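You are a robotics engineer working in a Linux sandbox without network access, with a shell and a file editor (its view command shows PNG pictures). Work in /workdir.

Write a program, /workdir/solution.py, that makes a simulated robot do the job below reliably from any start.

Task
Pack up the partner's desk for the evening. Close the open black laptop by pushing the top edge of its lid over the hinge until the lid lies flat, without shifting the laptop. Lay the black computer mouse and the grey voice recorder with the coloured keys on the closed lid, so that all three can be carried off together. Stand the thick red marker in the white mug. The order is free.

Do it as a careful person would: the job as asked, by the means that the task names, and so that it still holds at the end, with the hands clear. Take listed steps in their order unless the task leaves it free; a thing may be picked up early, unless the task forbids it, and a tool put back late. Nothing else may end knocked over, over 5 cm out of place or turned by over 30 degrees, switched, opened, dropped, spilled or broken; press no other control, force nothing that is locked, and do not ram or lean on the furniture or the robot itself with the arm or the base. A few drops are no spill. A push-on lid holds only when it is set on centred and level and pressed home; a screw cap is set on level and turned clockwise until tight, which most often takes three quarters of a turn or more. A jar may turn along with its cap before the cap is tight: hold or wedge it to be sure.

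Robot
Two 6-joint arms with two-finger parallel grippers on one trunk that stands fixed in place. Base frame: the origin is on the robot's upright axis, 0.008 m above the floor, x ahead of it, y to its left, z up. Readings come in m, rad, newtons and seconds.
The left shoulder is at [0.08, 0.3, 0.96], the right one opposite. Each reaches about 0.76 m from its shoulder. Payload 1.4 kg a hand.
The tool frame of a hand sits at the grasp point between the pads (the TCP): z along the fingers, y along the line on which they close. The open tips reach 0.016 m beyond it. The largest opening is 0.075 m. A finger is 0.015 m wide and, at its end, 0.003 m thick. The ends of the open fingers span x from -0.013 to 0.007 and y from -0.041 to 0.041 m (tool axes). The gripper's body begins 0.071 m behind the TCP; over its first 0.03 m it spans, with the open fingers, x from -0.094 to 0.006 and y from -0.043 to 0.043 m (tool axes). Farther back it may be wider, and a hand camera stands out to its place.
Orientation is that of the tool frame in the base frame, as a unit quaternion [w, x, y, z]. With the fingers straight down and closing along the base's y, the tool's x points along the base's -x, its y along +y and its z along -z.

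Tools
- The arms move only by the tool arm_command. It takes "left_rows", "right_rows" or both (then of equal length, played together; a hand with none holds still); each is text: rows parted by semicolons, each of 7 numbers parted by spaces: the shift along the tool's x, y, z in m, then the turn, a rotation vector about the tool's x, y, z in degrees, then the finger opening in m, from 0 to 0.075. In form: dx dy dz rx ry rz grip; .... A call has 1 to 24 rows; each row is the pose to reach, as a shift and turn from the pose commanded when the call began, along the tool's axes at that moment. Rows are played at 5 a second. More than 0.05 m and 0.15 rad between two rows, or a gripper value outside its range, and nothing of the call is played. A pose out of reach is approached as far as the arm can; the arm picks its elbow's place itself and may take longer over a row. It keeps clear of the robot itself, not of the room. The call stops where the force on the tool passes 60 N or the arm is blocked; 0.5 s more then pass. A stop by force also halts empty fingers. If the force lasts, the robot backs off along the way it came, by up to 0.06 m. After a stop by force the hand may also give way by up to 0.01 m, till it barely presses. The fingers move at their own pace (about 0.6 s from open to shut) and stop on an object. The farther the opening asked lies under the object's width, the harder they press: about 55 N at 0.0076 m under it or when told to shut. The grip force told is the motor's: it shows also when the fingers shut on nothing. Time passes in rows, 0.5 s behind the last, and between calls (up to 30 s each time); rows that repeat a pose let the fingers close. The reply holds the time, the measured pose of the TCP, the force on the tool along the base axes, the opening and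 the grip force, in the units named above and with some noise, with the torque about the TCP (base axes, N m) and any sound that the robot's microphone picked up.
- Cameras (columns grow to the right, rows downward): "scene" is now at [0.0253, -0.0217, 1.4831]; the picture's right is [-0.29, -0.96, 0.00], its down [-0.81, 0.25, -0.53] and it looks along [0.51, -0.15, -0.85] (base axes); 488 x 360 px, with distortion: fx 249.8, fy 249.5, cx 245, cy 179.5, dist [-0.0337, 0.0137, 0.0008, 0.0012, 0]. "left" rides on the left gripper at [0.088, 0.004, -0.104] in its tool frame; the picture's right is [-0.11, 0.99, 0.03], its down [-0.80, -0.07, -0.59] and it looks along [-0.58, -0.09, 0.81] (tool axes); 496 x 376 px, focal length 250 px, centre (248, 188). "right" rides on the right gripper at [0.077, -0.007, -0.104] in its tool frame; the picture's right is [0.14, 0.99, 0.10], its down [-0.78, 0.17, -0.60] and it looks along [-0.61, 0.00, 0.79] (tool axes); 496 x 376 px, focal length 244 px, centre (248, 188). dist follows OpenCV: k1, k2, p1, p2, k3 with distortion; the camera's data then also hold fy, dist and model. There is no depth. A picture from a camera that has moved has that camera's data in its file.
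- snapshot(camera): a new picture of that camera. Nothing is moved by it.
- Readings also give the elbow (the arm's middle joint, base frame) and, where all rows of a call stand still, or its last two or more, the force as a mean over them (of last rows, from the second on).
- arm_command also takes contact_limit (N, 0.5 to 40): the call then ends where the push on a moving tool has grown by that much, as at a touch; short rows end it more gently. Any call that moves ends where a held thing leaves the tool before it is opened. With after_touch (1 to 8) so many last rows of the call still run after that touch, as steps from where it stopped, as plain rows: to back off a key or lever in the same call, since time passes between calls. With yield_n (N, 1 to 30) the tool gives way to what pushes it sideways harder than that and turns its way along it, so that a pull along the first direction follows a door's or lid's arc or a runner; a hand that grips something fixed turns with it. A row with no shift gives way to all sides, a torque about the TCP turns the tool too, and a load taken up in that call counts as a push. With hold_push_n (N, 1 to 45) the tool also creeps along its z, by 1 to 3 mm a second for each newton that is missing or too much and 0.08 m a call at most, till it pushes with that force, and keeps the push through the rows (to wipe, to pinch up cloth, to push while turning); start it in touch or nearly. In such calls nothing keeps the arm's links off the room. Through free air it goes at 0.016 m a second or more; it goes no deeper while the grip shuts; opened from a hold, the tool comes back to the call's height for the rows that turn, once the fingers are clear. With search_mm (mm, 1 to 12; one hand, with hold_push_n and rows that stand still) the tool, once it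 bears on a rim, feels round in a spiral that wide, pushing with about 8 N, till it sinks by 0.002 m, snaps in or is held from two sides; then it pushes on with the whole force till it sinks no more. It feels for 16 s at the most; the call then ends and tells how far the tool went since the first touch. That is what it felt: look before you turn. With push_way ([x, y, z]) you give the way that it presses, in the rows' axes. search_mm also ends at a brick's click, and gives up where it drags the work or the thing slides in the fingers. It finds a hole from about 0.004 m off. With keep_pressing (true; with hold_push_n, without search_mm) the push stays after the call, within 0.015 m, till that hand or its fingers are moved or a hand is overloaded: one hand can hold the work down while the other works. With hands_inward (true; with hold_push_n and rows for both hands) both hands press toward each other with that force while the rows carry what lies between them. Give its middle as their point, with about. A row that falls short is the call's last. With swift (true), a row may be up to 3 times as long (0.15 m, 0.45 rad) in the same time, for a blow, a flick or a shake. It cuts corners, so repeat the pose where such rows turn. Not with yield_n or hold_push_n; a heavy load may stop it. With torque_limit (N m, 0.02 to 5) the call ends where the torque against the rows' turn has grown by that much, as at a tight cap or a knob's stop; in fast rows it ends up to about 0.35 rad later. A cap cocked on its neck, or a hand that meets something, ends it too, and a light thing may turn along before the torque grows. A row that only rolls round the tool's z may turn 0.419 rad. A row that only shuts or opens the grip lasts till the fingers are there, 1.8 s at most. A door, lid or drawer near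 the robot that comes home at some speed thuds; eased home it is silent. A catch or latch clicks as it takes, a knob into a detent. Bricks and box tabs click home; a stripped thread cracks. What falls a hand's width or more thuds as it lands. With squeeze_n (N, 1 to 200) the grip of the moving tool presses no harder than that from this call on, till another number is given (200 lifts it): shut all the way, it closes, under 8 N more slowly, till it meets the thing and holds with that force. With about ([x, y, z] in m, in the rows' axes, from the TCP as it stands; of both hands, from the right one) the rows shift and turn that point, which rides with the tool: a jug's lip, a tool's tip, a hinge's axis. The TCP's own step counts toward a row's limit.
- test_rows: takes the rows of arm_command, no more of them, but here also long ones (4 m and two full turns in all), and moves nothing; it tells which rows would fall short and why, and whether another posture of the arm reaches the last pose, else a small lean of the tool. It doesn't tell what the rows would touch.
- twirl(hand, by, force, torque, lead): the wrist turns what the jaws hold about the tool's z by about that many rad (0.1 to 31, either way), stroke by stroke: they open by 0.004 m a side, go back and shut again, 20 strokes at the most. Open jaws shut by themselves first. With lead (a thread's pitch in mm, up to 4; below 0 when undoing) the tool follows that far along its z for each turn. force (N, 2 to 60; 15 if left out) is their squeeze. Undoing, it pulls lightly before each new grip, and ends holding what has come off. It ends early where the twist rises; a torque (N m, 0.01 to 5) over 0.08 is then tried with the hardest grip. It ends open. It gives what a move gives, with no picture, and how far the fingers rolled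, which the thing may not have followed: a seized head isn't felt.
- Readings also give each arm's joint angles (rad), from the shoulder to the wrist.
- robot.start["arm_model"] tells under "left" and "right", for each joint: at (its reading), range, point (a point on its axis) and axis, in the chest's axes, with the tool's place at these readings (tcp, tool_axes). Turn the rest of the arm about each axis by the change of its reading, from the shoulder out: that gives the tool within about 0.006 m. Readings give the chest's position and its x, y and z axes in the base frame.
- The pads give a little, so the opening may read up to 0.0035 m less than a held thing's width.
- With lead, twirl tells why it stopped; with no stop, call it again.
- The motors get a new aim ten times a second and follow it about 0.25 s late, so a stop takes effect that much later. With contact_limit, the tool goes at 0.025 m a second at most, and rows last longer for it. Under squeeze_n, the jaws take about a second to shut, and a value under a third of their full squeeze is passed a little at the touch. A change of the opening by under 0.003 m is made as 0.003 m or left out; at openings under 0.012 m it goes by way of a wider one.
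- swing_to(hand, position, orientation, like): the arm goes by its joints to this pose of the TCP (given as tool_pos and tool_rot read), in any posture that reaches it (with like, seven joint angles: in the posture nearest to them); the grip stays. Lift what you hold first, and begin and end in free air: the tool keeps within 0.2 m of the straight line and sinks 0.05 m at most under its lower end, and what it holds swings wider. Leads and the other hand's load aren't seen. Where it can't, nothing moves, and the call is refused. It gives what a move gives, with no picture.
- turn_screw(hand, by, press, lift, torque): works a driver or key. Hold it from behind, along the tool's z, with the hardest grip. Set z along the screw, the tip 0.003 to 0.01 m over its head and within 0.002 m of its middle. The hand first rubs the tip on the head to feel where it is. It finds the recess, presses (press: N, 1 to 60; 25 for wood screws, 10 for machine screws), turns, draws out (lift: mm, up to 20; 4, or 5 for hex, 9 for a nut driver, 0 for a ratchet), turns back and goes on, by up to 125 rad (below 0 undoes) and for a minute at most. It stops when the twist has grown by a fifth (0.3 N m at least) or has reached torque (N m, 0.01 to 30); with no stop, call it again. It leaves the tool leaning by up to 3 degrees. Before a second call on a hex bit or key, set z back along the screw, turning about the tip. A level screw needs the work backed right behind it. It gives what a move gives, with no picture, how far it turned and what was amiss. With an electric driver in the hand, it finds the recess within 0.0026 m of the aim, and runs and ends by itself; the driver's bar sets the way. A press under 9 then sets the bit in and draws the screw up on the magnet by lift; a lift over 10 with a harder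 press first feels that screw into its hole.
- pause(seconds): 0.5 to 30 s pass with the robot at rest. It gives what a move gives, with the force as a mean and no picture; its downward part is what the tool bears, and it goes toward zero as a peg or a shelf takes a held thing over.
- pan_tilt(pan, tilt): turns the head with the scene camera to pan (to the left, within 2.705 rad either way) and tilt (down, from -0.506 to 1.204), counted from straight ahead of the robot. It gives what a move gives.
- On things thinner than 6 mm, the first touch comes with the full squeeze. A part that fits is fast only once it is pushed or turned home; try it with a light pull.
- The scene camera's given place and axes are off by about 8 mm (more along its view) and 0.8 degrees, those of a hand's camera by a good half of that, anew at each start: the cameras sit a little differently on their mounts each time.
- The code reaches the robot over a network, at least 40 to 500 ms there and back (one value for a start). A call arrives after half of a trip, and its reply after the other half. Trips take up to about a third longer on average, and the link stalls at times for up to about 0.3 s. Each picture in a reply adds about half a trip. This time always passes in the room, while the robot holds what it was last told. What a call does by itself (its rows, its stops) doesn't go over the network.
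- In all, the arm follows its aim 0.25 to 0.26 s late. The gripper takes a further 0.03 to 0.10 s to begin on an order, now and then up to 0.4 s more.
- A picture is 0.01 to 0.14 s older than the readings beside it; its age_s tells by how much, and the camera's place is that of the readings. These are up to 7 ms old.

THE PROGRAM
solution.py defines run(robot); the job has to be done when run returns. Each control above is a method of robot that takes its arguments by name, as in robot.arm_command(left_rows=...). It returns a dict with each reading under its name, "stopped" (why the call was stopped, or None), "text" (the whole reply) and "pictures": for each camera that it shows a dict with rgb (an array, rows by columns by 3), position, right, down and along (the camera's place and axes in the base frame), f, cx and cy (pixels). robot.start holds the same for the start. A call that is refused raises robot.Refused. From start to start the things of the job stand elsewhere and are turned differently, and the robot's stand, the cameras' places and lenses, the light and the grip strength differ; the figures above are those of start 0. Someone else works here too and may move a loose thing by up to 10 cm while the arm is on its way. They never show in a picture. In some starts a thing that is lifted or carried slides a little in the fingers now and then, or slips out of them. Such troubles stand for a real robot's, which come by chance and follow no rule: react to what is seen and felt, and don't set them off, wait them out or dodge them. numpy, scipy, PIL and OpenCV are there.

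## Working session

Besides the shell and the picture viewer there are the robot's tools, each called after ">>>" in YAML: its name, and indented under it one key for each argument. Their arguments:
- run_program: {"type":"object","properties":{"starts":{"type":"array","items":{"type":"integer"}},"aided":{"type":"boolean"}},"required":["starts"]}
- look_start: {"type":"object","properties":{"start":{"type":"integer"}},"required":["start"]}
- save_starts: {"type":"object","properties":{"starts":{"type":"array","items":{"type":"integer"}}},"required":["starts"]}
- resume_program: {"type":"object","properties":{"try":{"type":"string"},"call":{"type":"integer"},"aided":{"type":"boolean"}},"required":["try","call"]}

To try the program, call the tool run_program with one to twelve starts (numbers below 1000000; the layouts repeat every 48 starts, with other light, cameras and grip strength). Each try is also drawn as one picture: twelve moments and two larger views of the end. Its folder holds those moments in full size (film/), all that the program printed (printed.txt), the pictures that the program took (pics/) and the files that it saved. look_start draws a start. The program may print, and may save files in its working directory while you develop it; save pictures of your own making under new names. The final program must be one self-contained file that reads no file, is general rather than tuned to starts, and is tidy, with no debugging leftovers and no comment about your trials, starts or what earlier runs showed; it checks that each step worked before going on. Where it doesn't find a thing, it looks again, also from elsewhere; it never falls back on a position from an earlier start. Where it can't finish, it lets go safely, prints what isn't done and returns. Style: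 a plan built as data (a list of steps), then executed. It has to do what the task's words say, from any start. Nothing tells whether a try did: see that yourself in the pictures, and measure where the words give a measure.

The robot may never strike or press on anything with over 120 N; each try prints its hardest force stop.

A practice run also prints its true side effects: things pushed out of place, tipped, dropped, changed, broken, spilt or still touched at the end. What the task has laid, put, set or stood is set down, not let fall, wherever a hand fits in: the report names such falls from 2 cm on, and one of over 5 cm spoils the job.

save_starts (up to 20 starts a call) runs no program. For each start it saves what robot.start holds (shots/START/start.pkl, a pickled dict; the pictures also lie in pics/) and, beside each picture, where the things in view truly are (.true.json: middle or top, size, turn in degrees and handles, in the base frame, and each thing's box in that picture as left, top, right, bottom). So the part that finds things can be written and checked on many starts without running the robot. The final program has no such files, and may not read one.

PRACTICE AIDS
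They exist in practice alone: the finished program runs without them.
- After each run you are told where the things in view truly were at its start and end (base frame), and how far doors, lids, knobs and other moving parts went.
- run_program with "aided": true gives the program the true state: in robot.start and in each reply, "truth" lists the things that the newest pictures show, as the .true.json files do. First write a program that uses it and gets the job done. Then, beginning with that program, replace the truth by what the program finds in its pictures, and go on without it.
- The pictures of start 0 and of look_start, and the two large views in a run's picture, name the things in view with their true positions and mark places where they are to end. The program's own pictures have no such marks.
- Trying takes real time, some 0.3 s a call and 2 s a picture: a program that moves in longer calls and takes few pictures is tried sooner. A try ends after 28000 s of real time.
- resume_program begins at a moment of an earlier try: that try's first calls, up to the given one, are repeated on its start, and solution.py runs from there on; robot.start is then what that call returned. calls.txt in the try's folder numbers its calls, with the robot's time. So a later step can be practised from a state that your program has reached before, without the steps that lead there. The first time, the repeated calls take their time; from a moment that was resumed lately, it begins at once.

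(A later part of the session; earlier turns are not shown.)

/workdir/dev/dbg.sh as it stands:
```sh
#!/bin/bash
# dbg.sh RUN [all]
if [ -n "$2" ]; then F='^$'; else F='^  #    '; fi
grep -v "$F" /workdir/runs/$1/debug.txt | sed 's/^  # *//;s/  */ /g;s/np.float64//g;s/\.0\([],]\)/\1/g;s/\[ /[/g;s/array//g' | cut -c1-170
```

```bash
cd /workdir/dev && cat parts/50_planning.py
```

```text
# ---------------------------------------------------------------- planning

OPENINGS = {"mouse": OPEN, "recorder": OPEN, "marker": 0.05}
TIP_GAP = 0.003
RELAY_COST = 2.5
OVER_MUG = (SIZES["mug"][2] + 0.025) * UP


@dataclass
class Grasp:
    """The tool's pose in the axes of a thing, which are counted from one of its ends; and where the thing is to go."""

    arm: Arm
    end: int
    pos: np.ndarray
    rot: np.ndarray
    foot: np.ndarray = None
    yaw: float = None
    drags: bool = False

    def tool(self, foot, axes):
        return foot + axes @ self.pos, axes @ self.rot

    def on(self, thing):
        return self.tool(thing.foot, frame(thing.yaw + self.end * np.pi))

    def load(self, thing):
        """Points of the held thing in the tool's axes."""
        return (thing.underside() - self.pos) @ self.rot


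def hover_height(thing):
    return thing.size[2] + 0.02


def holds(thing, tilts, leans, shifts):
    """Ways to take a thing across its width: tool positions and axes in the thing's frame, and their costs."""
    tilt, lean, shift = grid(np.radians(tilts), np.radians(leans), shifts).T
    rot = Rotation.from_euler("YX", np.column_stack([-tilt, lean])).as_matrix() @ FINGERS_DOWN
    tips = carry(finger_points(thing.size[1], FINGER[:2]), np.zeros((len(rot), 3)), rot)
    pos = rot[..., 2] * (TIP_GAP - tips[..., 2].min(axis=1) - thing.size[2] / 2)[:, None] / rot[:, 2:, 2]
    pos += np.outer(shift, [1.0, 0.0, 0.0]) + thing.size * UP / 2
    return pos, rot, (tilt / 0.9) ** 2 + (lean / 0.14) ** 2


def pose_cost(arm, pos, rot, opening, solids, floor, lift):
    """The cost of tool poses that are come down to from lift above; infinite where that cannot be done."""
    angles, cost = arm.strain(pos, rot)
    cost = np.maximum(cost, arm.strain(pos + lift * UP, rot)[1])
    able = np.isfinite(cost)
    points, radii = arm.spheres(angles[able], opening)
    above = (points[..., 2] - radii)[:, len(finger_points(opening, FINGER[:2])):].min(axis=1) - floor
    cost[able] += 4 * shortfall(clearance(points, radii, solids), 0.002, 0.025) + 2 * shortfall(above, 0.006, 0.02)
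    return cost


def hold_costs(arm, thing, ways, feet, yaws, solids):
    """The cost of each way to hold the thing (last axis) where it lies at each of the feet and yaws."""
    pos, rot, _ = ways
    axes = frame(yaws)
    return pose_cost(arm, carry(pos, feet, axes), axes[:, None] @ rot, OPENINGS[thing.name], solids,
                     feet[:, 2].max(initial=0.0), hover_height(thing))


def pick_costs(world, arm, thing, ways):
    """The cost of each way to take the thing where it lies, from either end."""
    yaws = thing.yaw + np.array([0.0, np.pi])
    return hold_costs(arm, thing, ways, np.array([thing.foot] * 2), yaws, world.obstacles(thing)) + ways[2]


def berths(world, thing, spots, turns, on_lid):
    """Feet and yaws at which the thing would lie free, with their costs; the second half is the first, reversed."""
    index, yaws = grid(range(len(spots)), world.laptop.yaw + np.arange(turns) * np.pi / turns).T
    feet = spots[index.astype(int)]
    outline = carry(thing.underside(), feet, frame(yaws))
    solids = world.solids(thing.name, *(["laptop"] if on_lid else []))
    cost = 2 * shortfall(clearance(outline + 0.01 * UP, 0.0, solids), 0.015, 0.045)
    if on_lid:
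        cost += 4 * shortfall(world.laptop.margin(outline).min(axis=1), 0.012, 0.05)
    free = np.isfinite(cost)
    return np.tile(feet[free], (2, 1)), np.concatenate([yaws[free], yaws[free] + np.pi]), np.tile(cost[free], 2)


def lid_spots(world):
    local = grid(np.linspace(-0.075, 0.075, 7), np.linspace(-0.125, 0.125, 11), [Laptop.SHUT_HEIGHT])
    return carry(local, world.laptop.foot, frame(world.laptop.yaw))


def lid_costs(world, arms, thing, ways):
    """Berths on the lid, and the cost of laying the thing there: by arm, berth and way to hold it."""
    feet, yaws, cost = berths(world, thing, lid_spots(world), 12, True)
    solids = world.solids(thing.name, "laptop")
    return feet, yaws, np.array([hold_costs(arm, thing, ways, feet, yaws, solids) + cost[:, None] for arm in arms])


def crowding(world, arms, thing, feet, yaws, follower):
    """For each berth of the thing, the cost of the best berth that it leaves to the thing that follows."""
    ways = holds(follower, [0, 20, 40], [0], [0.0])
    other_feet, other_yaws, costs = lid_costs(world, arms, follower, ways)
    costs = (costs + ways[2]).min(axis=(0, 2)).reshape(2, -1).min(axis=0)
    span = replace(follower, size=follower.size + [0.0, 0.02, 0.0]).underside()
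    outlines = carry(span, other_feet, frame(other_yaws))[:len(costs)] + 0.01 * UP
    gaps = [clearance(outlines, 0.0, replace(thing, foot=foot, yaw=yaw).solids()) for foot, yaw in zip(feet, yaws)]
    return np.minimum((costs + 2 * shortfall(np.array(gaps), 0.02, 0.045)).min(axis=1), 10.0)


def plan_transfer(world, arms, thing):
    """The grasp for the next move of a thing toward the lid, where it leaves room for the one to follow; or None.

    Where no single grasp serves at both ends, the thing is first laid down on a bare patch of the desk.
    """
    follower = next((other for name, other in world.things.items()
                     if name in {"mouse", "recorder"} - {thing.name} and not world.is_raised(other)), None)
    ways = holds(thing, np.arange(-30, 50, 7.5), [-12, -6, 0, 6, 12], [0.0])
    picks = np.array([pick_costs(world, arm, thing, ways) for arm in arms])
    useful = picks.min(axis=(0, 1)) < picks.min() + 2 * RELAY_COST
    if not useful.any():
        return None
    ways, picks = tuple(part[useful] for part in ways), picks[..., useful]
    feet, yaws, costs = lid_costs(world, arms, thing, ways)
    if follower and len(feet):
        costs += crowding(world, arms, thing, feet, yaws, follower)[:, None]
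    if (costs + picks.min(axis=1)[:, None]).min(initial=np.inf) > picks.min() + RELAY_COST:
        later = holds(thing, [0, 20, 40], [0], [0.0])
        lid_feet, lid_yaws, ends = lid_costs(world, arms, thing, later)
        if follower and len(lid_feet):
            ends += crowding(world, arms, thing, lid_feet, lid_yaws, follower)[:, None]
        ends = ends.min(axis=1, initial=np.inf) + later[2]
        stops, stop_yaws, stop_cost = berths(world, thing, world.bare, 6, False)
        solids = world.solids(thing.name)
        onward = np.array([hold_costs(arm, thing, later, stops, stop_yaws, solids) for arm in arms]) + ends[:, None]
        stop_cost += np.tile(onward.min(axis=(0, 2)).reshape(2, -1).min(axis=0), 2)
        stop_cost += RELAY_COST + np.linalg.norm(stops - thing.foot, axis=1)
        best = np.argsort(stop_cost)[:200]
        stops, stop_yaws, stop_cost = stops[best], stop_yaws[best], stop_cost[best]
        relays = np.array([hold_costs(arm, thing, ways, stops, stop_yaws, solids) for arm in arms])
        feet, yaws = np.concatenate([feet, stops]), np.concatenate([yaws, stop_yaws])
        costs = np.concatenate([costs, relays + stop_cost[:, None]], axis=1)
    costs = costs + picks.min(axis=1)[:, None]
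    if not np.isfinite(costs).any():
        return None
    hand, berth, way = np.unravel_index(costs.argmin(), costs.shape)
    end = picks[hand, :, way].argmin()
    DEBUG('transfer cost', costs.min(), 'pick', picks[hand, end, way], 'best pick', picks.min())
    return Grasp(arms[hand], end, ways[0][way], ways[1][way], feet[berth], yaws[berth])


def plan_drag(world, arms, thing):
    """How shut fingertips, pressed on a thing clear of its keys, draw it to where it is better to be grasped."""
    far, way = grid([0.03, 0.05, 0.07, 0.1, 0.13, 0.16], np.radians(np.arange(0, 360, 15))).T
    shifts, solids, axes = far[:, None] * heading(way), world.obstacles(thing), frame(thing.yaw)
    feet = thing.foot + shifts
    gaps = clearance(thing.outline() + np.linspace(0, shifts, 9)[..., None, :], 0.0, solids)
    ways = holds(thing, [-15, 0, 15, 30, 42], [-6, 0, 6], [0.0])
    later = np.min([hold_costs(arm, thing, ways, feet, np.full(len(feet), thing.yaw + end), solids) + ways[2]
                    for arm in arms for end in (0.0, np.pi)], axis=(0, 2))
    reach = np.min([np.linalg.norm(feet - arm.kin.base, axis=1) for arm in arms], axis=0)
    costs = np.minimum(later, 8.0) + 8 * far + 16 * np.maximum(reach - 0.55, 0)
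    costs += 4 * shortfall(gaps[1:].min(axis=0), min(gaps[0, 0], 0.004) - 0.001, 0.025)
    if not world.is_raised(thing):
        costs += 20 * (np.linalg.norm(feet[:, None] - world.bare, axis=-1).min(axis=1, initial=1.0) > 0.03)
    top = thing.foot + axes @ (thing.size * [0.2 * (thing.name == "recorder"), 0.0, 1.0])
    wrists = grid(np.radians(np.arange(10, 91, 2.5)), [-0.4, 0.0, 0.4], np.linspace(-1.6, 1.6, 9))
    for shift in shifts[np.argsort(costs)[:min(np.isfinite(costs).sum(), 20)]]:
        spot, options = top - 0.08 * thing.size[1] * unit(shift), []
        for arm in arms:
            rot = aimed(arm, spot, *wrists.T)
            cost = np.max([pose_cost(arm, spot + share * shift - rot @ TIP, rot, 0.0, solids, thing.foot[2], 0.03)
                           for share in (0.0, 0.5, 1.0)], axis=0)
            cost += 6 * ~tips_grip(UP, rot, 1) - wrists[:, 0] + wrists[:, 1] ** 2 + 0.05 * wrists[:, 2] ** 2
            options.append((cost.min(), arm, rot[cost.argmin()]))
        cost, arm, rot = min(options, key=lambda option: option[0])
        if np.isfinite(cost):
            DEBUG('drag cost', cost, costs.min(), 'pitch', round(np.arcsin(-rot[2, 2]) / DEG), 'shift', np.round(shift[:2] * 1000))
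            return Grasp(arm, 0, (spot - rot @ TIP - thing.foot) @ axes, axes.T @ rot, thing.foot + shift, drags=True)
    raise Setback(f"the {thing.name} is out of reach")


def vantage(world, grasp, thing, lift):
    """The way up from a grasp, slanting back along the fingers if there is room, so that the camera sees the thing."""
    pos, rot = grasp.on(thing)
    back = -rot[:, 2] * (1 - UP) / max(-rot[2, 2], 0.6)
    spots = pos + lift * (UP + np.outer([1.0, 0.5, 0.0], back))
    costs = pose_cost(grasp.arm, spots, np.array([rot] * 3), OPEN, world.obstacles(thing), thing.foot[2], 0.0)
    return spots[np.argmin(np.minimum(costs + [0.0, 1.0, 3.0], [30.0, 29.0, 28.0]))] - pos


def in_sight(points, radii, head, spots):
    """How far spheres stay from hiding the spots from the head, measured on the spots' level."""
    stretch = (spots[..., None, 2] - head[2]) / (points[..., 2] - head[2])
    aside = np.linalg.norm(head + (points - head) * stretch[..., None] - spots[..., None, :], axis=-1)
    return (aside - radii * stretch).min(axis=-1)


def plan_touch(world, arm, head):
    """A pose with the shut fingertips on bare desk near the laptop, in plain view of the head's camera; or None."""
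    spots = world.bare[clearance(world.bare[:, None], 0.0, world.solids()) > 0.07]
    index, pitch, roll = grid(range(len(spots)), np.radians([66, 78, 90]), [-1.6, -0.8, 0.0, 0.8, 1.6]).reshape(-1, 3).T
    spots = spots[index.astype(int)]
    rot = aimed(arm, spots, pitch, 0.0, roll)
    costs = pose_cost(arm, spots - rot @ TIP, rot, 0.0, [], world.desk, 0.06)
    spots, rot, costs = (part[costs < 1] for part in (spots, rot, costs))
    points, radii = arm.spheres(arm.kin.solve(spots - rot @ TIP, rot)[0], 0.0)
    costs += 3 * shortfall(clearance(points, radii, world.solids()), 0.05, 0.09)
    fingers = len(finger_points(0.0))
    costs += 4 * shortfall(in_sight(points[:, fingers:], radii[fingers:], head, spots), 0.025, 0.075)
    costs += 3 * np.linalg.norm(spots - world.laptop.foot, axis=1)
    if not np.isfinite(costs).any():
        return None
    best = costs.argmin()
    DEBUG('touch cost', arm.side, costs[best], spots[best][:2], 'pitch', round(np.arcsin(-rot[best][2, 2]) / DEG))
    return spots[best] - rot[best] @ TIP, rot[best]


def standing_poses(mug, marker):
    """Frames of a marker that stands in the mug with its front end up, and their costs."""
    yaw, lean = grid(np.radians(np.arange(0, 360, 10)), np.radians([0, 8, 16])).T
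    axes = frame(yaw) @ Rotation.from_euler("Y", lean[:, None] - np.pi / 2).as_matrix()
    middle = mug.foot + UP * (0.008 + 0.045 * np.cos(lean))[:, None] + axes[..., 0] * (marker.size[0] / 2 - 0.045)
    return middle - axes[..., 2] * marker.size[2] / 2, axes, ((lean - 0.14) / 0.25) ** 2


def standing_costs(world, arm, marker, pos, rot):
    """The cost of each standing pose (first axis) with each way to hold the marker."""
    feet, axes, cost = standing_poses(world.things["mug"], marker)
    return cost[:, None] + pose_cost(arm, carry(pos, feet, axes), axes[:, None] @ rot, 0.035,
                                     world.solids("marker"), world.desk, world.things["mug"].size[2] + 0.02)


def plan_marker_grasp(world, arms, marker):
    """A grasp near one end of the lying marker with which it can then be stood in the mug, or None."""
    pos, rot, cost = holds(marker, np.arange(-30, 50, 7.5), [-12, -6, 0, 6, 12], [-0.042, 0.042])
    ends = frame(np.pi * (pos[:, 0] < 0))
    ways = (ends @ pos[..., None])[..., 0], ends @ rot, cost
    picks = np.array([pick_costs(world, arm, marker, ways) for arm in arms])
    costs = picks + np.array([standing_costs(world, arm, marker, *ways[:2]).min(axis=0) for arm in arms])[:, None]
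    if not np.isfinite(costs).any():
        return None
    hand, end, way = np.unravel_index(costs.argmin(), costs.shape)
    DEBUG('marker cost', costs.min(), 'pick', picks[hand, end, way])
    return Grasp(arms[hand], end, ways[0][way], ways[1][way])


def standoff(world, arm, pos, rot, head):
    """The least shift of a hand from a pose over the mug that lets the head see the mug's rim."""
    far, way, rise = grid([0.0, 0.025, 0.05, 0.075, 0.1, 0.14], np.radians(np.arange(0, 360, 30)), [0.0, 0.03]).T
    shifts = far[:, None] * heading(way) + np.outer(rise, UP)
    points, radii = arm.spheres(arm.within_reach(pos + shifts, rot), 0.02)
    sight = in_sight(points, radii, head, world.things["mug"].foot + SIZES["mug"][2] * UP)
    costs = far + rise + 5 * np.maximum(0.046 - sight, 0) + (clearance(points, radii, world.solids("marker")) < 0.01)
    return shifts[costs.argmin()]


def route(world, arm, goal, load=None, ignore=()):
    """Postures that take the hand and the points of its load to the goal, rising or drawing in as little as may be."""
    solids = world.solids(*ignore) + arm.other.solids()
    postures = np.array([arm.aim, goal])
    ends, rots = arm.kin.pose(postures)
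    reaches = np.linalg.norm((ends - arm.kin.base)[:, :2], axis=1)
    best, best_excess = None, -0.02
    for rise, tuck in sorted(grid([0.0, 0.015, 0.03, 0.05, 0.08, 0.11, 0.15, 0.19, 0.24, 0.3, 0.36], [0.0, 0.1, 0.2]), key=sum):
        detours = (np.outer(np.maximum(ends[:, 2].min() + rise - ends[:, 2], 0), UP)
                   - np.maximum(reaches - max(reaches.max() - tuck, 0.3), 0)[:, None] * heading(postures[:, 0]))
        up, down = (arm.within_reach(np.linspace(pos, pos + detour, 2 + int(np.linalg.norm(detour) / 0.03)), rot)
                    for pos, rot, detour in zip(ends, rots, detours))
        pos, rot = arm.kin.pose(np.linspace(up[-1], down[-1], 3 + int(np.abs(up[-1] - down[-1]).max() / 0.07)))
        pos[:, 2] = np.linspace(pos[0, 2], pos[-1, 2], len(pos))
        path = np.vstack([up[:-1], arm.within_reach(pos, rot), down[-2::-1]])
        pos, rot = arm.kin.pose(path)
        points, radii = arm.spheres(path, arm.width)
        gap = np.minimum(clearance(points, radii, solids), (points[..., 2] - radii).min(axis=1) - world.desk)
        if load is not None:
            points = carry(load, pos, rot)
            gap = np.minimum(gap, np.minimum(clearance(points, 0.0, solids), points[..., 2].min(axis=1) - world.desk) + 0.012)
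        way = np.r_[0.0, np.cumsum(np.linalg.norm(np.diff(pos, axis=0), axis=1))]
        wanted = np.minimum(0.035, np.minimum(gap[0] + 0.15 * way, gap[-1] + 0.15 * (way[-1] - way)) - 0.008)
        excess = (gap - wanted).min()
        if excess >= 0:
            return path
        if excess > best_excess + 0.002 and gap.min() >= min(0.005, gap[0], gap[-1]) - 0.002:
            best, best_excess = path, excess
    if best is None:
        raise Setback(f"no clear way for the {arm.side} arm")
    return best


def way_out(world, arm):
    """The level shift of the hand after which it can rise most freely."""
    pos, rot = arm.kin.pose(arm.aim)
    far, way = grid([0.0, 0.03, 0.06, 0.1, 0.15], np.radians(np.arange(0, 360, 15))).T
    shifts = far[:, None] * heading(way)
    level = pos + np.linspace(shifts / 4, shifts, 4)
    path = np.concatenate([level, np.linspace(level[-1], level[-1] + 0.18 * UP, 7)])
    gaps = np.minimum(clearance(*arm.spheres(arm.within_reach(path, rot), arm.width), world.solids()), 0.04)
    able = (far == 0) | (arm.kin.solve(level[-1], rot)[1] > 0)
    return shifts[np.where(able, gaps.min(axis=0) + gaps[4:].min(axis=0) - 0.1 * far, -1.0).argmax()]


def aimed(arm, target, pitch, side, roll):
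    """Tool axes for the given wrist angles, with the arm turned so that the fingertips meet the target."""
    angles = np.stack(np.broadcast_arrays(0.0, 0.0, 0.0, pitch, side, roll), axis=-1)
    rot = arm.kin.pose(angles)[1]
    offset = target - arm.kin.base
    aside = (rot @ (TIP - arm.kin.wrist_in_tool))[..., 1] / np.hypot(offset[..., 0], offset[..., 1])
    return frame(np.arctan2(offset[..., 1], offset[..., 0]) - np.arcsin(np.clip(aside, -1, 1))) @ rot


def tips_grip(free, rot, caution):
    """Whether shut fingertips grip a surface: end on or on their side they do, on their smooth bevel they skid."""
    x, y, z = np.moveaxis(np.abs(free[..., None, :] @ rot)[..., 0, :], -1, 0)
    return (z > 0.83 + 0.04 * caution) | ((y > 0.78 + 0.04 * caution) & (x < 0.3))


def cramp(arm, postures, forces):
    """A cost for pushes whose aim, which lies beyond the touch, comes so near the trunk that it is cut short."""
    aims = postures + (arm.kin.levers(postures)[0] @ forces[..., None])[..., 0] / STIFFNESS
    return 4 * shortfall(clearance(*arm.spheres(aims, 0.0), [TRUNK]), -0.1, 0.03)


def lid_contact(laptop, angle, edge, rot, caution):
    """Where the shut fingers bear on the lid at a point of its top edge.

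    Fingers that reach over the edge bear on it with their side, the others with their tips just inside it.
    Gives the tool's position, the direction in which it comes free, and the angle between the fingers and the lid.
    """
    radial, along, back = laptop.lid_axes(angle).T
    edge = edge + back * laptop.LID / 2
    free = unit(np.cross(along, rot[..., 2]))
    onward = np.cross(free, along)
    slant = np.arctan2(dot(free, radial), dot(free, back))
    overlap = np.interp(slant, [0.0, 0.6], [0.034 - 0.007 * caution, 0.038 + 0.006 * caution])[:, None]
    sections = interp1d(FINGER[:, 0], FINGER, axis=0)(np.linspace(FINGER[0, 0], FINGER[3, 0], 10))
    points = carry(finger_points(0.0, sections), -rot @ TIP, rot)
    depths = np.where(dot(points, onward[:, None]) > -overlap, dot(points, free[:, None]), 1.0)
    bearing = depths.min(axis=1)[:, None] * free - overlap * onward
    lowest_tip = dot(points[:, :4], back).min(axis=1)
    over = lowest_tip > dot(bearing, back)
    slant = over * np.maximum(slant + (depths[:, :4].min(axis=1) - depths.min(axis=1)) / overlap[:, 0], 0)
    with_side = edge - bearing - 0.012 * np.sin(slant)[:, None] ** 2 * free
    with_tip = edge - overlap * radial - lowest_tip[:, None] * back
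    return np.where(over[:, None], with_side, with_tip) - rot @ TIP, np.where(over[:, None], free, back), slant


@dataclass
class BaseHold:
    """An arm's posture with its fingertips on the palm rest, and the lid's angle at which it must leave."""

    cost: float
    arm: Arm
    posture: np.ndarray
    until: float
    force: float
    lever: float
    grip: float


@dataclass
class LidPush:
    """An arm's postures above the lid's top edge, behind it and along its arc, with the push's lean to the hinge."""

    cost: float
    arm: Arm
    above: np.ndarray
    behind: np.ndarray
    arc: np.ndarray
    path: np.ndarray
    leans: np.ndarray
    hold: BaseHold


def hinge_capacity(laptop, angle, leans, most, held=0.0, lever=0.0, grip=0.0):
    """The stiffest hinge (N at the edge) that pushes of at most so much turn before the laptop slides or tips."""
    weight, friction = 11.0, 0.33
    ahead, down = np.sin(angle - leans), np.cos(angle - leans)
    height, behind = laptop.HINGE[2] + laptop.LENGTH * np.sin(angle), laptop.LENGTH * (1 - np.cos(angle))
    sliding = (np.abs(ahead) - friction * down) / (friction * (weight + held) + grip * held)
    tipping = (ahead * height - down * behind) / (weight * 0.15 + held * lever)
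    return np.maximum(np.cos(leans), 0) / (np.maximum(sliding, 0) ** 4 + np.maximum(tipping, 0) ** 4 + most ** -4.0) ** 0.25


def plan_base_hold(world, arm, place, caution):
    """How an arm holds the laptop down between its keys and its front, leaning away from the lid; or None."""
    laptop = world.laptop
    forward, pitch, side, roll = grid([0.055, 0.075], np.radians(np.arange(15, 91, 3)), np.linspace(-0.8, 0.8, 9),
                                      np.linspace(-1.6, 1.6, 9)).T
    spots = carry(np.outer(forward, [1, 0, 0]) + [0.0, place, laptop.BASE], laptop.foot, frame(laptop.yaw))
    rot = aimed(arm, spots, pitch, side, roll)
    costs = pose_cost(arm, spots - rot @ TIP, rot, 0.0, world.solids("laptop"), world.desk + laptop.BASE, 0.03)
    costs += 0.1 * side ** 2 + 0.03 * roll ** 2 + 15 * forward + 5 * abs(place)
    spots, rot, forward, costs = (part[np.isfinite(costs)] for part in (spots, rot, forward, costs))
    if not len(costs):
        return None
    pos = spots - rot @ TIP
    postures = arm.within_reach(np.array([pos, pos + 0.015 * UP]), rot)
    grip = np.where(tips_grip(UP, rot, caution), 0.55, 0.0)
    ways = -UP - np.outer(grip, heading(laptop.yaw))
    force = 0.92 * arm.most_force(postures[0], ways[:, None])[:, 0]
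    costs += cramp(arm, postures[0], 20 * ways)
    points, radii = arm.spheres(postures, 0.0)
    costs += (15 / force) ** 2
    overhead = Solid(laptop.foot + frame(laptop.yaw) @ [0.03, place, 0.35], np.eye(3), 0.15 * UP)
    costs += shortfall(clearance(points[0], radii, [overhead]), -0.05, 0.16) * 3
    until, free = np.full(len(pos), np.inf), np.ones(len(pos), bool)
    for angle in np.arange(laptop.angle - 12 * DEG, 36 * DEG, -4 * DEG):
        free &= clearance(points, radii, replace(laptop, angle=angle).solids()[1:]).min(axis=0) > 0.022
        until[free] = angle
    capacity = np.minimum(hinge_capacity(laptop, laptop.angle, 50 * DEG, 40.0, force, laptop.DEPTH / 2 - forward, grip),
                          hinge_capacity(laptop, np.minimum(until, 2.0), 24 * DEG, 40.0))
    costs += 2 * until + 3 * (24 / (capacity + 6)) ** 3 - grip
    best = costs.argmin()
    if np.isfinite(costs[best]):
        return BaseHold(costs[best], arm, postures[0, best], until[best], force[best],
                        laptop.DEPTH / 2 - forward[best], grip[best])
    return None


def cheapest_path(states, costs):
    """Of the states at each stage, those that make the cheapest smooth path, and its cost."""
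    total, trail = costs[0], []
    for before, after, cost in zip(states, states[1:], costs[1:]):
        steps = total[:, None] + 4 * ((before[:, None] - after) ** 2).sum(axis=-1)
        trail.append(steps.argmin(axis=0))
        total = steps.min(axis=0) + cost
    picks = [total.argmin()]
    for choices in trail[::-1]:
        picks.insert(0, choices[picks[0]])
    return picks, total.min() / len(costs)


def plan_lid_push(world, arm, place, hold, caution):
    """The best way to push the lid shut at a place along its top edge, or None."""
    laptop, stages = world.laptop, []
    wrists = grid(np.radians(np.arange(99, 2, -3.0)), np.linspace(-0.8, 0.8, 9), np.linspace(-1.6, 1.6, 9))
    fingers = len(finger_points(0.0, FINGER[:4]))
    end = hold.until if hold else 0.0
    arc = np.linspace(laptop.angle, end, 2 + int((laptop.angle - end) / (7 * DEG)))
    for angle in arc:
        radial, along, back = laptop.lid_axes(angle).T
        edge = laptop.hinge + laptop.LENGTH * radial + place * along
        rot = aimed(arm, edge, *wrists.T)
        pos, free, slant = lid_contact(laptop, angle, edge, rot, caution)
        postures, cost = arm.strain(pos, rot)
        if not stages:
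            cost = np.maximum(cost, arm.strain(pos + 0.035 * free, rot)[1])
        cost += 10 * shortfall(np.linalg.norm(np.cross(along, rot[..., 2]), axis=-1), 0.6, 0.9)
        able = np.isfinite(cost)
        if not able.any():
            return None
        postures, rot, free, slant = postures[able], rot[able], free[able], slant[able]
        cost = 0.2 * cost[able] + wrists[able] ** 2 @ [0.0, 0.05, 0.02]
        points, radii = arm.spheres(postures, 0.0)
        gap = np.minimum(clearance(points, radii, world.solids("laptop")),
                         clearance(points[:, fingers:], radii[fingers:], replace(laptop, angle=angle).solids()) + 0.02)
        held = (hold.force, hold.lever, hold.grip) if hold else ()
        if hold:
            others, other_radii = hold.arm.spheres(hold.posture, 0.0)
            apart = np.linalg.norm(points[:, radii > 0.01, None] - others[other_radii > 0.01], axis=-1)
            gap = np.minimum(gap, apart.min(axis=(1, 2)) - 0.14)
        grip = np.where(slant > 0, 36 - 8 * caution, 24 * tips_grip(free, rot, caution)) * DEG
        leans = slant[:, None] + np.outer(grip, np.linspace(-1, 1, 7))
        ways = -np.cos(leans)[..., None] * back - np.sin(leans)[..., None] * radial
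        capacity = hinge_capacity(laptop, angle, leans, arm.most_force(postures, ways), *held)
        cost += 3 * shortfall(gap, -0.02, 0.04) + (24 / (capacity.max(axis=1) + 6)) ** 3
        chosen = np.arange(len(leans)), capacity.argmax(axis=1)
        cost += cramp(arm, postures, 20 * ways[chosen]) + 0.15 * (grip < 10 * DEG)
        leans = np.maximum(leans[chosen], 0.0)
        best = np.argsort(cost)[:400]
        stages.append([part[best] for part in (wrists[able], cost, postures, free, leans)])
    states, costs, *parts = zip(*stages)
    picks, cost = cheapest_path(states, costs)
    if not np.isfinite(cost):
        return None
    path, frees, leans = (np.array([stage[pick] for stage, pick in zip(part, picks)]) for part in parts)
    pos, rot = arm.kin.pose(path[0])
    behind = pos + 0.035 * frees[0]
    top = laptop.hinge[2] + laptop.LENGTH * np.sin(laptop.angle)
    above = behind + UP * max(top + 0.04 - (behind + rot @ TIP)[2], 0.01)
    fine = np.linspace(laptop.angle, end, 8 * len(arc) - 7)
    path = interp1d(arc, path, axis=0)(fine)
    leans = np.minimum(interp1d(arc, leans)(fine), interp1d(arc, ndimage.minimum_filter1d(leans, 3) + 10 * DEG)(fine))
    return LidPush(cost, arm, *arm.within_reach(np.array([above, behind]), rot), fine, path, leans, hold)


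def plan_shutting(world, arms, caution=0):
    """The push that shuts the lid; where the other hand gets there, it holds the base in line with the push."""
    pushes = []
    for arm, other in (arms, arms[::-1]):
        for place in (-0.135, -0.08, 0.08, 0.135):
            hold = plan_base_hold(world, other, place, caution)
            pushes.append(hold and plan_lid_push(world, arm, place, hold, caution))
    pushes = list(filter(None, pushes)) or list(filter(None, (plan_lid_push(world, arm, place, None, caution)
                                                              for arm in arms for place in (-0.13, 0.0, 0.13))))
    if not pushes:
        raise Setback("the lid's top edge is out of reach")
    return min(pushes, key=lambda push: push.cost + (0.1 * push.hold.cost if push.hold else 0.0))
```

```bash
cd /workdir/dev && ls ../runs | tail -5; ./dbg.sh 026_start0 | head -70
```

```text
025_start5
026_start0
026_start16
026_start3
026_start5
STEP find the laptop
survey L(-12,-8,8|-1 a101.9/105.0) rec(-7,-8,8|2) mug(-13,-10,8|-1) mar(-3,-6,8|0) mou(-10,-9,8|3)
STEP feel the desk's height
touch cost left 2.4184 [0.456 0.332] pitch 90
tip left left [-2.9 -2.6 0. ]
desk 0.7419 [0.742, 0.837]
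tip scene left [-4.1 -6.2 0. ]
survey L(-4,-5,0|-0 a104.0/105.0) rec(1,-3,0|-1) mug(-1,-4,0|-1) mar(5,0,0|1) mou(2,-4,0|2)
STEP shut the laptop
plan right 0.3522 [33.12 40.01 0.55]
miss -0.0001
survey L(-5,-4,0|0 a40.2/39.5) rec(1,-3,0|1) mug(-1,-4,0|-1) mar(5,0,0|1) mou(2,-5,0|2)
STEP shut the laptop
plan right 0.1981 None
miss -0.0033
survey L(-3,-5,0|0 a0.0/-0.0) rec(0,0,0|6) mug(-1,-4,0|-1) mar(6,1,0|0) mou(2,-4,0|3)
STEP lay the voice recorder on the lid
transfer cost 0.5316 pick 0.5288 best pick 0.2492
grasp right tilt 38 lean 0 [0.4323 -0.1875 0.7659]
inspect recorder [0.22 0.28] [-0.4 -13.6 -14.2] -2.4 rec(0,-13,-14|4)
inspect recorder [0.05 0.18] [0.3 -9.4 -9.4] 0.4 rec(1,-9,-10|6)
Setback: the recorder is no longer where it was seen
survey L(-3,-5,0|0 a0.0/-0.0) rec(1,-3,0|0) mug(-1,-4,0|-1) mar(6,0,0|1) mou(2,-4,0|3)
STEP lay the voice recorder on the lid
transfer cost 0.5316 pick 0.5288 best pick 0.2093
grasp right tilt 38 lean 0 [0.4323 -0.1875 0.7659]
inspect recorder [0.31 0.36] [-0.2 -8.3 -14.8] -0.6 rec(1,-11,-15|-0)
inspect recorder [0.1 0.21] [1.5 -7.1 -9.4] -1.1 rec(3,-10,-10|-1)
inspect recorder [0.12 0.26] [1.3 -6.5 -8. ] -0.9 rec(2,-9,-8|-1)
down -0.0029
grip 0.0555 [2.5 0.8 -3.5]
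set down -0.0043 0.0555
survey L(-3,-5,0|0 a0.0/-0.0) rec(-3,-2,1|4) mug(-1,-4,0|9) mar(7,1,0|0) mou(2,-4,0|3)
STEP lay the mouse on the lid
drag cost -0.4392 2.1367 pitch 33 shift [-155. 41.]
grasp right tilt -35 lean -49 [0.5473 0.0672 0.7419]
inspect mouse [0.46] [-5.2 -13.4 -17. ] -3.2 mou(-3,-18,-17|-0)
inspect mouse [0.44] [0.3 -12.6 -17.1] -4.0 mou(2,-17,-17|-1)
inspect mouse [0.39] [0.3 -14.4 -13.7] -3.6 mou(2,-19,-14|-1)
down -0.0034
survey L(-3,-5,0|0 a0.0/-0.0) rec(0,-3,1|-4) mug(-1,-4,0|-1) mar(5,0,0|1) mou(2,-3,0|2)
STEP lay the mouse on the lid
transfer cost 2.9274 pick 0.1904 best pick 0.1904
grasp left tilt 22 lean 0 [0.48 0.02 0.7419]
inspect mouse [0.52] [0.3 4.2 -2.4] -1.5 mou(2,1,-3|1)
inspect mouse [0.51] [-0.8 4. -0. ] -2.5 mou(1,1,0|-0)
inspect mouse [0.48] [-0.4 3.5 -1.3] -2.6 mou(1,1,-1|-0)
down -0.0043
grip 0.06 [1.2 -0.4 -4.1]
set down -0.0036 0.06
survey L(-3,-5,0|0 a0.0/-0.0) rec(-1,-2,1|4) mug(-1,-4,0|9) mar(5,0,0|1) mou(2,-2,0|-1)
STEP lay the mouse on the lid
transfer cost 0.1904 pick 0.1904 best pick 0.0846
grasp right tilt 22 lean 0 [0.5568 -0.1983 0.7659]
inspect mouse [0.47] [-7.7 -14.6 -3.9] -2.3 mou(-6,-17,-4|-3)
inspect mouse [0.4] [25.4 -23.6 9.4] 0.1 mou(-35,-17,9|1)
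Setback: the mouse is no longer where it was seen
survey L(-3,-5,0|0 a0.0/-0.0) rec(-1,-3,1|-5) mug(-1,-4,0|-1) mar(6,0,0|1) mou(2,-4,0|0)
STEP lay the mouse on the lid
transfer cost 0.5288 pick 0.5288 best pick 0.3385
grasp right tilt 38 lean 0 [0.5568 -0.1983 0.7659]
inspect mouse [0.34] [-15.9 -11.8 -6.6] -1.9 mou(-14,-16,-7|-2)
inspect mouse [0.37] [-15.5 -9.4 -7.9] 0.2 mou(-14,-13,-8|0)
inspect mouse [0.36] [-12.4 -10.7 -8.4] 0.1 mou(-11,-15,-8|0)
down -0.0019
grip 0.0554 [4.6 3.5 -1.3]
set down -0.0026 0.0549
survey L(-3,-5,0|0 a0.0/-0.0) rec(-1,-3,1|-5) mug(-1,-4,0|-1) mar(5,0,0|1) mou(-14,2,7|24)
STEP stand the marker in the mug
marker cost 3.0594 pick 2.4664
```

```bash
cd /workdir/dev && ./dbg.sh 026_start3 | head -80
```

```text
STEP find the laptop
survey L(-13,-14,3|1 a105.4/105.0) rec(-16,-10,3|-8) mug(-14,-10,3|-3) mar(-15,-16,3|0) mou(-15,-11,3|-0)
STEP feel the desk's height
touch cost left 3.4171 [0.48 0.476] pitch 90
tip left left [3. 2.2 -0. ]
desk 0.7461 [0.747, 0.842]
tip scene left [-14.6 -13.8 0. ]
touch cost right 1.4994 [0.408 -0.604] pitch 90
tip right right [-5.1 3. 0. ]
desk 0.7479 [0.747, 0.842]
tip scene right [0.1 -11.1 -0. ]
survey L(-3,-4,0|0 a105.6/105.0) rec(-1,-2,0|-4) mug(1,1,0|-3) mar(-1,-3,0|-0) mou(0,-1,0|-2)
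STEP shut the laptop
plan right 0.9015 [33.12 41.59 0.55]
miss 0.0129
survey L(-3,-4,0|-0 a41.2/40.0) rec(-3,-2,0|-6) mug(2,1,0|-3) mar(-1,-3,0|0) mou(-1,-2,0|-1)
STEP shut the laptop
plan right 0.2359 None
miss -0.0059
call 121 ['heard: thud']
survey L(-2,-4,0|0 a0.0/-0.0) rec(-3,-1,0|-7) mug(2,2,0|-3) mar(-1,-3,0|-0) mou(0,-1,0|-1)
STEP lay the voice recorder on the lid
transfer cost 0.0846 pick 0.0846 best pick 0.0
grasp right tilt 15 lean 0 [0.4699 -0.2101 0.771 ]
inspect recorder [0.38 0.15] [2.8 7.9 3.7] 2.4 rec(0,7,4|-4)
inspect recorder [0.34 0.15] [2.8 10.2 3.3] 3.4 rec(0,9,3|-3)
inspect recorder [0.38 0.08] [4.2 9. 4.8] 6.5 rec(1,8,5|-0)
down -0.0028
grip 0.0556 [3.1 -0.7 -3.2]
call 162 ['stopped in row 6 (right hand): the held thing left the tool; the commanded pose is now the measured one']
Setback: stopped in row 6 (right hand): the held thing left the tool; the commanded pose is now the measured one
survey L(-2,-4,0|0 a0.1/-0.0) rec(-1,-3,0|8) mug(2,2,0|-3) mar(-1,-3,0|-0) mou(0,-2,0|-2)
STEP lay the voice recorder on the lid
transfer cost 0.0846 pick 0.0846 best pick 0.0
grasp right tilt 15 lean 0 [0.4699 -0.2102 0.771 ]
inspect recorder [0.51 0.16] [4.4 8.3 1.8] -2.1 rec(3,5,2|6)
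inspect recorder [0.48 0.18] [3.9 9.2 2.7] -4.7 rec(3,6,3|3)
inspect recorder [0.42 0.08] [3.2 9.4 3. ] -4.9 rec(2,6,3|3)
down -0.0016
grip 0.0559 [3.4 -2.5 -2.4]
set down -0.0018 0.0559
survey L(-2,-4,0|0 a0.0/-0.0) rec(-2,-6,-1|10) mug(2,2,0|-3) mar(-1,-3,0|0) mou(0,-1,0|-1)
STEP lay the mouse on the lid
transfer cost 0.5478 pick 0.5478 best pick 0.5478
grasp right tilt 38 lean 0 [0.4492 -0.3588 0.771 ]
inspect mouse [0.3] [-4.8 5.6 1.1] -1.1 mou(-5,4,1|-2)
inspect mouse [0.3] [-5.7 2.2 3.8] -1.8 mou(-6,1,4|-3)
inspect mouse [0.28] [-4. 1.3 1.1] -5.3 mou(-4,0,1|-7)
down 0.0006
grip 0.0552 [2.5 -2.1 -0.1]
Setback: the mouse has slipped from the fingers
survey L(-2,-4,0|0 a0.0/-0.0) rec(-2,-6,-1|9) mug(2,2,0|-3) mar(-1,-3,0|-0) mou(-17,1,6|10)
STEP stand the marker in the mug
marker cost 0.5747 pick 0.0
grasp left tilt 0 lean 0 None
inspect marker [0.58] [0.9 0.9 3.5] -1.1 mar(0,-2,4|-1)
inspect marker [0.6] [0.5 -0.9 4.6] -1.2 mar(-1,-4,5|-1)
inspect marker [0.57] [0.3 -1.1 4.5] -1.3 mar(-1,-4,4|-1)
down -0.0077
grip 0.016 [5.3 1.3 -8.1]
mug mug(2,1,0|-93) [0. 0. 0.] tip True [-11. -1. -0.]
in mug 0.0044 0.016
survey L(-2,-4,0|0 a0.0/-0.0) rec(-2,-6,-1|9) mug(0,3,0|-93) mar(7,-5,-6|17) mou(-18,2,6|14)
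The desk is packed up.
```

```bash
cd /workdir/runs && ls 026_start0/fit_* 026_start3/fit_* | xargs -n1 basename | tr '\n' ' '; python3 -c "
import cv2,glob,numpy as np
f=sorted(glob.glob('026_start0/fit_*recorder*'))[:5]+sorted(glob.glob('026_start3/fit_*recorder*'))[2:3]
ims=[cv2.imread(x) for x in f]
cv2.imwrite('/tmp/a.png',np.vstack([np.hstack(ims[:3]),np.hstack(ims[3:6])]))"
```

```text
fit_132_recorder.jpg fit_134_recorder.jpg fit_144_recorder.jpg fit_147_recorder.jpg fit_149_recorder.jpg fit_178_mouse.jpg fit_180_mouse.jpg fit_183_mouse.jpg fit_202_mouse.jpg fit_206_mouse.jpg fit_209_mouse.jpg fit_240_mouse.jpg fit_242_mouse.jpg fit_250_mouse.jpg fit_253_mouse.jpg fit_255_mouse.jpg fit_282_marker.jpg fit_284_marker.jpg fit_287_marker.jpg fit_142_recorder.jpg fit_144_recorder.jpg fit_149_recorder.jpg fit_171_recorder.jpg fit_173_recorder.jpg fit_175_recorder.jpg fit_204_mouse.jpg fit_207_mouse.jpg fit_209_mouse.jpg fit_229_marker.jpg fit_231_marker.jpg fit_233_marker.jpg 
```

View /tmp/a.png

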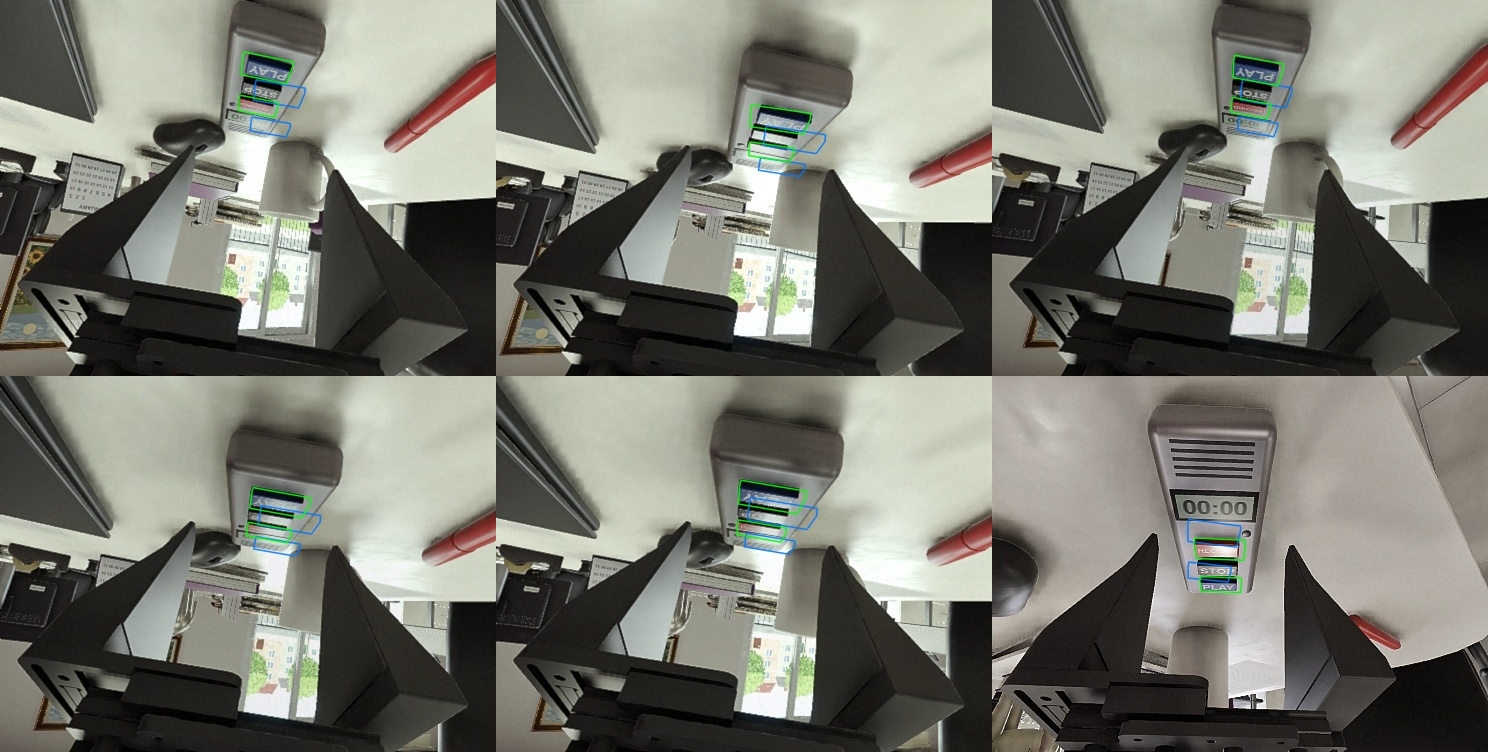

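```bash
cd /workdir/dev && ./dbg.sh 026_start5 | grep -v '^touch\|^tip\|^desk' | head -75
```

```text
STEP find the laptop
survey L(-19,-3,-4|1 a99.1/102.3) rec(-22,2,-4|-5) mug(-29,-1,-4|64) mar(-34,0,-4|-0) mou(-28,1,-4|-1)
STEP feel the desk's height
survey L(1,-2,0|0 a99.9/102.3) rec(0,3,0|-3) mug(-3,1,0|64) mar(-9,1,0|0) mou(-2,2,0|-1)
STEP shut the laptop
plan right 0.8229 [33.12 39.9 0.55]
miss 0.0083
call 82 ['stopped in row 8 (right hand): the arm was blocked (hand on something outside); the commanded pose is now the measured one']
Setback: stopped in row 8 (right hand): the arm was blocked (hand on something outside); the commanded pose is now the measured one
survey L(1,-2,0|1 a86.1/87.7) rec(1,2,0|-5) mug(-3,1,0|64) mar(-9,1,0|-0) mou(-2,2,0|-1)
STEP shut the laptop
plan right 0.6052 [20.52 38.07 0.55]
miss 0.0056
survey L(1,-1,0|0 a39.9/39.4) rec(0,2,0|-5) mug(-3,1,0|64) mar(-9,1,0|-0) mou(-2,2,0|-1)
STEP shut the laptop
plan right 0.2782 None
miss -0.0026
survey L(0,0,0|0 a0.1/-0.0) rec(0,2,0|-5) mug(-3,1,0|64) mar(-9,1,0|-0) mou(-2,1,0|-2)
STEP lay the voice recorder on the lid
transfer cost 0.6041 pick 0.5288 best pick 0.0212
grasp left tilt 38 lean 0 [0.4794 -0.1594 0.778 ]
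inspect recorder [0.64 0.4 ] [-0.9 -1.2 9.6] 1.4 rec(-1,1,10|-3)
inspect recorder [0.66 0.35] [-0.3 -4.9 5. ] 3.4 rec(0,-2,5|-1)
inspect recorder [0.62 0.31] [-1.3 -4.1 5.3] 2.4 rec(-1,-2,5|-2)
down -0.0044
grip 0.0562 [-2.2 -1.4 -4.9]
set down 0.0052 0.0558
survey L(0,0,0|0 a0.0/-0.0) rec(1,3,0|3) mug(-3,1,0|64) mar(-7,0,0|-1) mou(-2,1,0|-1)
STEP lay the mouse on the lid
transfer cost 3.9999 pick 3.4043 best pick 3.4043
grasp left tilt 45 lean -12 [0.425 -0.247 0.778]
inspect mouse [0.4] [-0.6 -7.5 6.7] -1.9 mou(-3,-6,7|-3)
inspect mouse [0.36] [1.1 -9.1 3. ] -0.8 mou(-1,-8,3|-2)
inspect mouse [0.36] [5.1 -7.4 0.6] -1.4 mou(3,-6,1|-2)
down 0.0226
grip 0.0 [8.6 -5. 26.5]
Setback: the fingers did not close on the sides of the mouse
survey L(1,2,0|1 a0.0/-0.0) rec(1,3,0|3) mug(-3,1,0|64) mar(-11,2,0|-0) mou(-1,2,0|0) unseen {'recorder'}
STEP lay the mouse on the lid
drag cost -0.4392 2.0092 pitch 33 shift [-139. 80.]
grasp left tilt 56 lean -16 [0.5493 0.0809 0.754 ]
inspect mouse [0.09] [13.3 1.3 24.6] -0.8 mou(-7,64,25|11)
Setback: the mouse is no longer where it was seen
survey L(1,1,0|0 a0.0/-0.0) rec(3,4,0|-14) mug(-3,1,0|64) mar(-7,0,0|0) mou(-3,2,0|-1)
STEP lay the mouse on the lid
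drag cost -0.4283 2.6532 pitch 32 shift [-139. 80.]
grasp right tilt -50 lean -33 [0.5668 0.02 0.754 ]
inspect mouse [0.41] [-2.7 -5.5 -4.3] 0.6 mou(-5,-4,-4|-1)
inspect mouse [0.37] [-3.4 -5.6 -3.3] 0.2 mou(-6,-4,-3|-1)
inspect mouse [0.33] [-0.6 -8. -2.7] 0.0 mou(-3,-6,-3|-1)
down -0.0029
survey L(1,1,0|0 a0.0/-0.0) rec(3,4,0|-14) mug(-2,1,0|64) mar(-8,1,0|-0) mou(0,2,0|1) unseen {'recorder'}
STEP lay the mouse on the lid
transfer cost 1.1087 pick 1.102 best pick 0.5288
grasp right tilt 45 lean 0 [0.4343 -0.3015 0.778 ]
inspect mouse [0.42] [-6.2 -8.1 -0.3] -1.2 mou(-7,-6,0|0)
inspect mouse [0.41] [-7.3 -6.2 0.4] -1.5 mou(-8,-4,0|-0)
inspect mouse [0.38] [-7. -6.3 -0.3] -2.1 mou(-7,-4,0|-1)
down -0.0036
grip 0.0597 [4.5 1.6 -3.4]
set down -0.0073 0.0593
survey L(1,1,0|0 a0.1/-0.0) rec(3,4,0|-14) mug(-2,1,0|64) mar(-9,1,0|-0) mou(-11,7,0|5) unseen {'recorder'}
STEP stand the marker in the mug
marker cost 6.1277 pick 2.5765
grasp left tilt -30 lean 12 None
inspect marker [0.53] [5.1 2.3 6.8] 0.9 mar(-4,3,7|1)
inspect marker [0.51] [2.2 2.2 6.4] 0.6 mar(-7,3,6|0)
inspect marker [0.48] [2.2 2.8 5.6] 0.7 mar(-6,4,6|0)
down -0.0049
grip 0.0144 [4.1 1.7 -6.7]
mug mug(0,0,0|64) [0. 0. 0.] tip True [0. -0. -0.]
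in mug 0.0098 0.0144
survey L(1,0,0|0 a0.0/-0.0) rec(-1,1,0|10) mug(-5,2,0|65) mar(3,-14,-6|14) mou(-11,6,0|6)
The desk is packed up.
```

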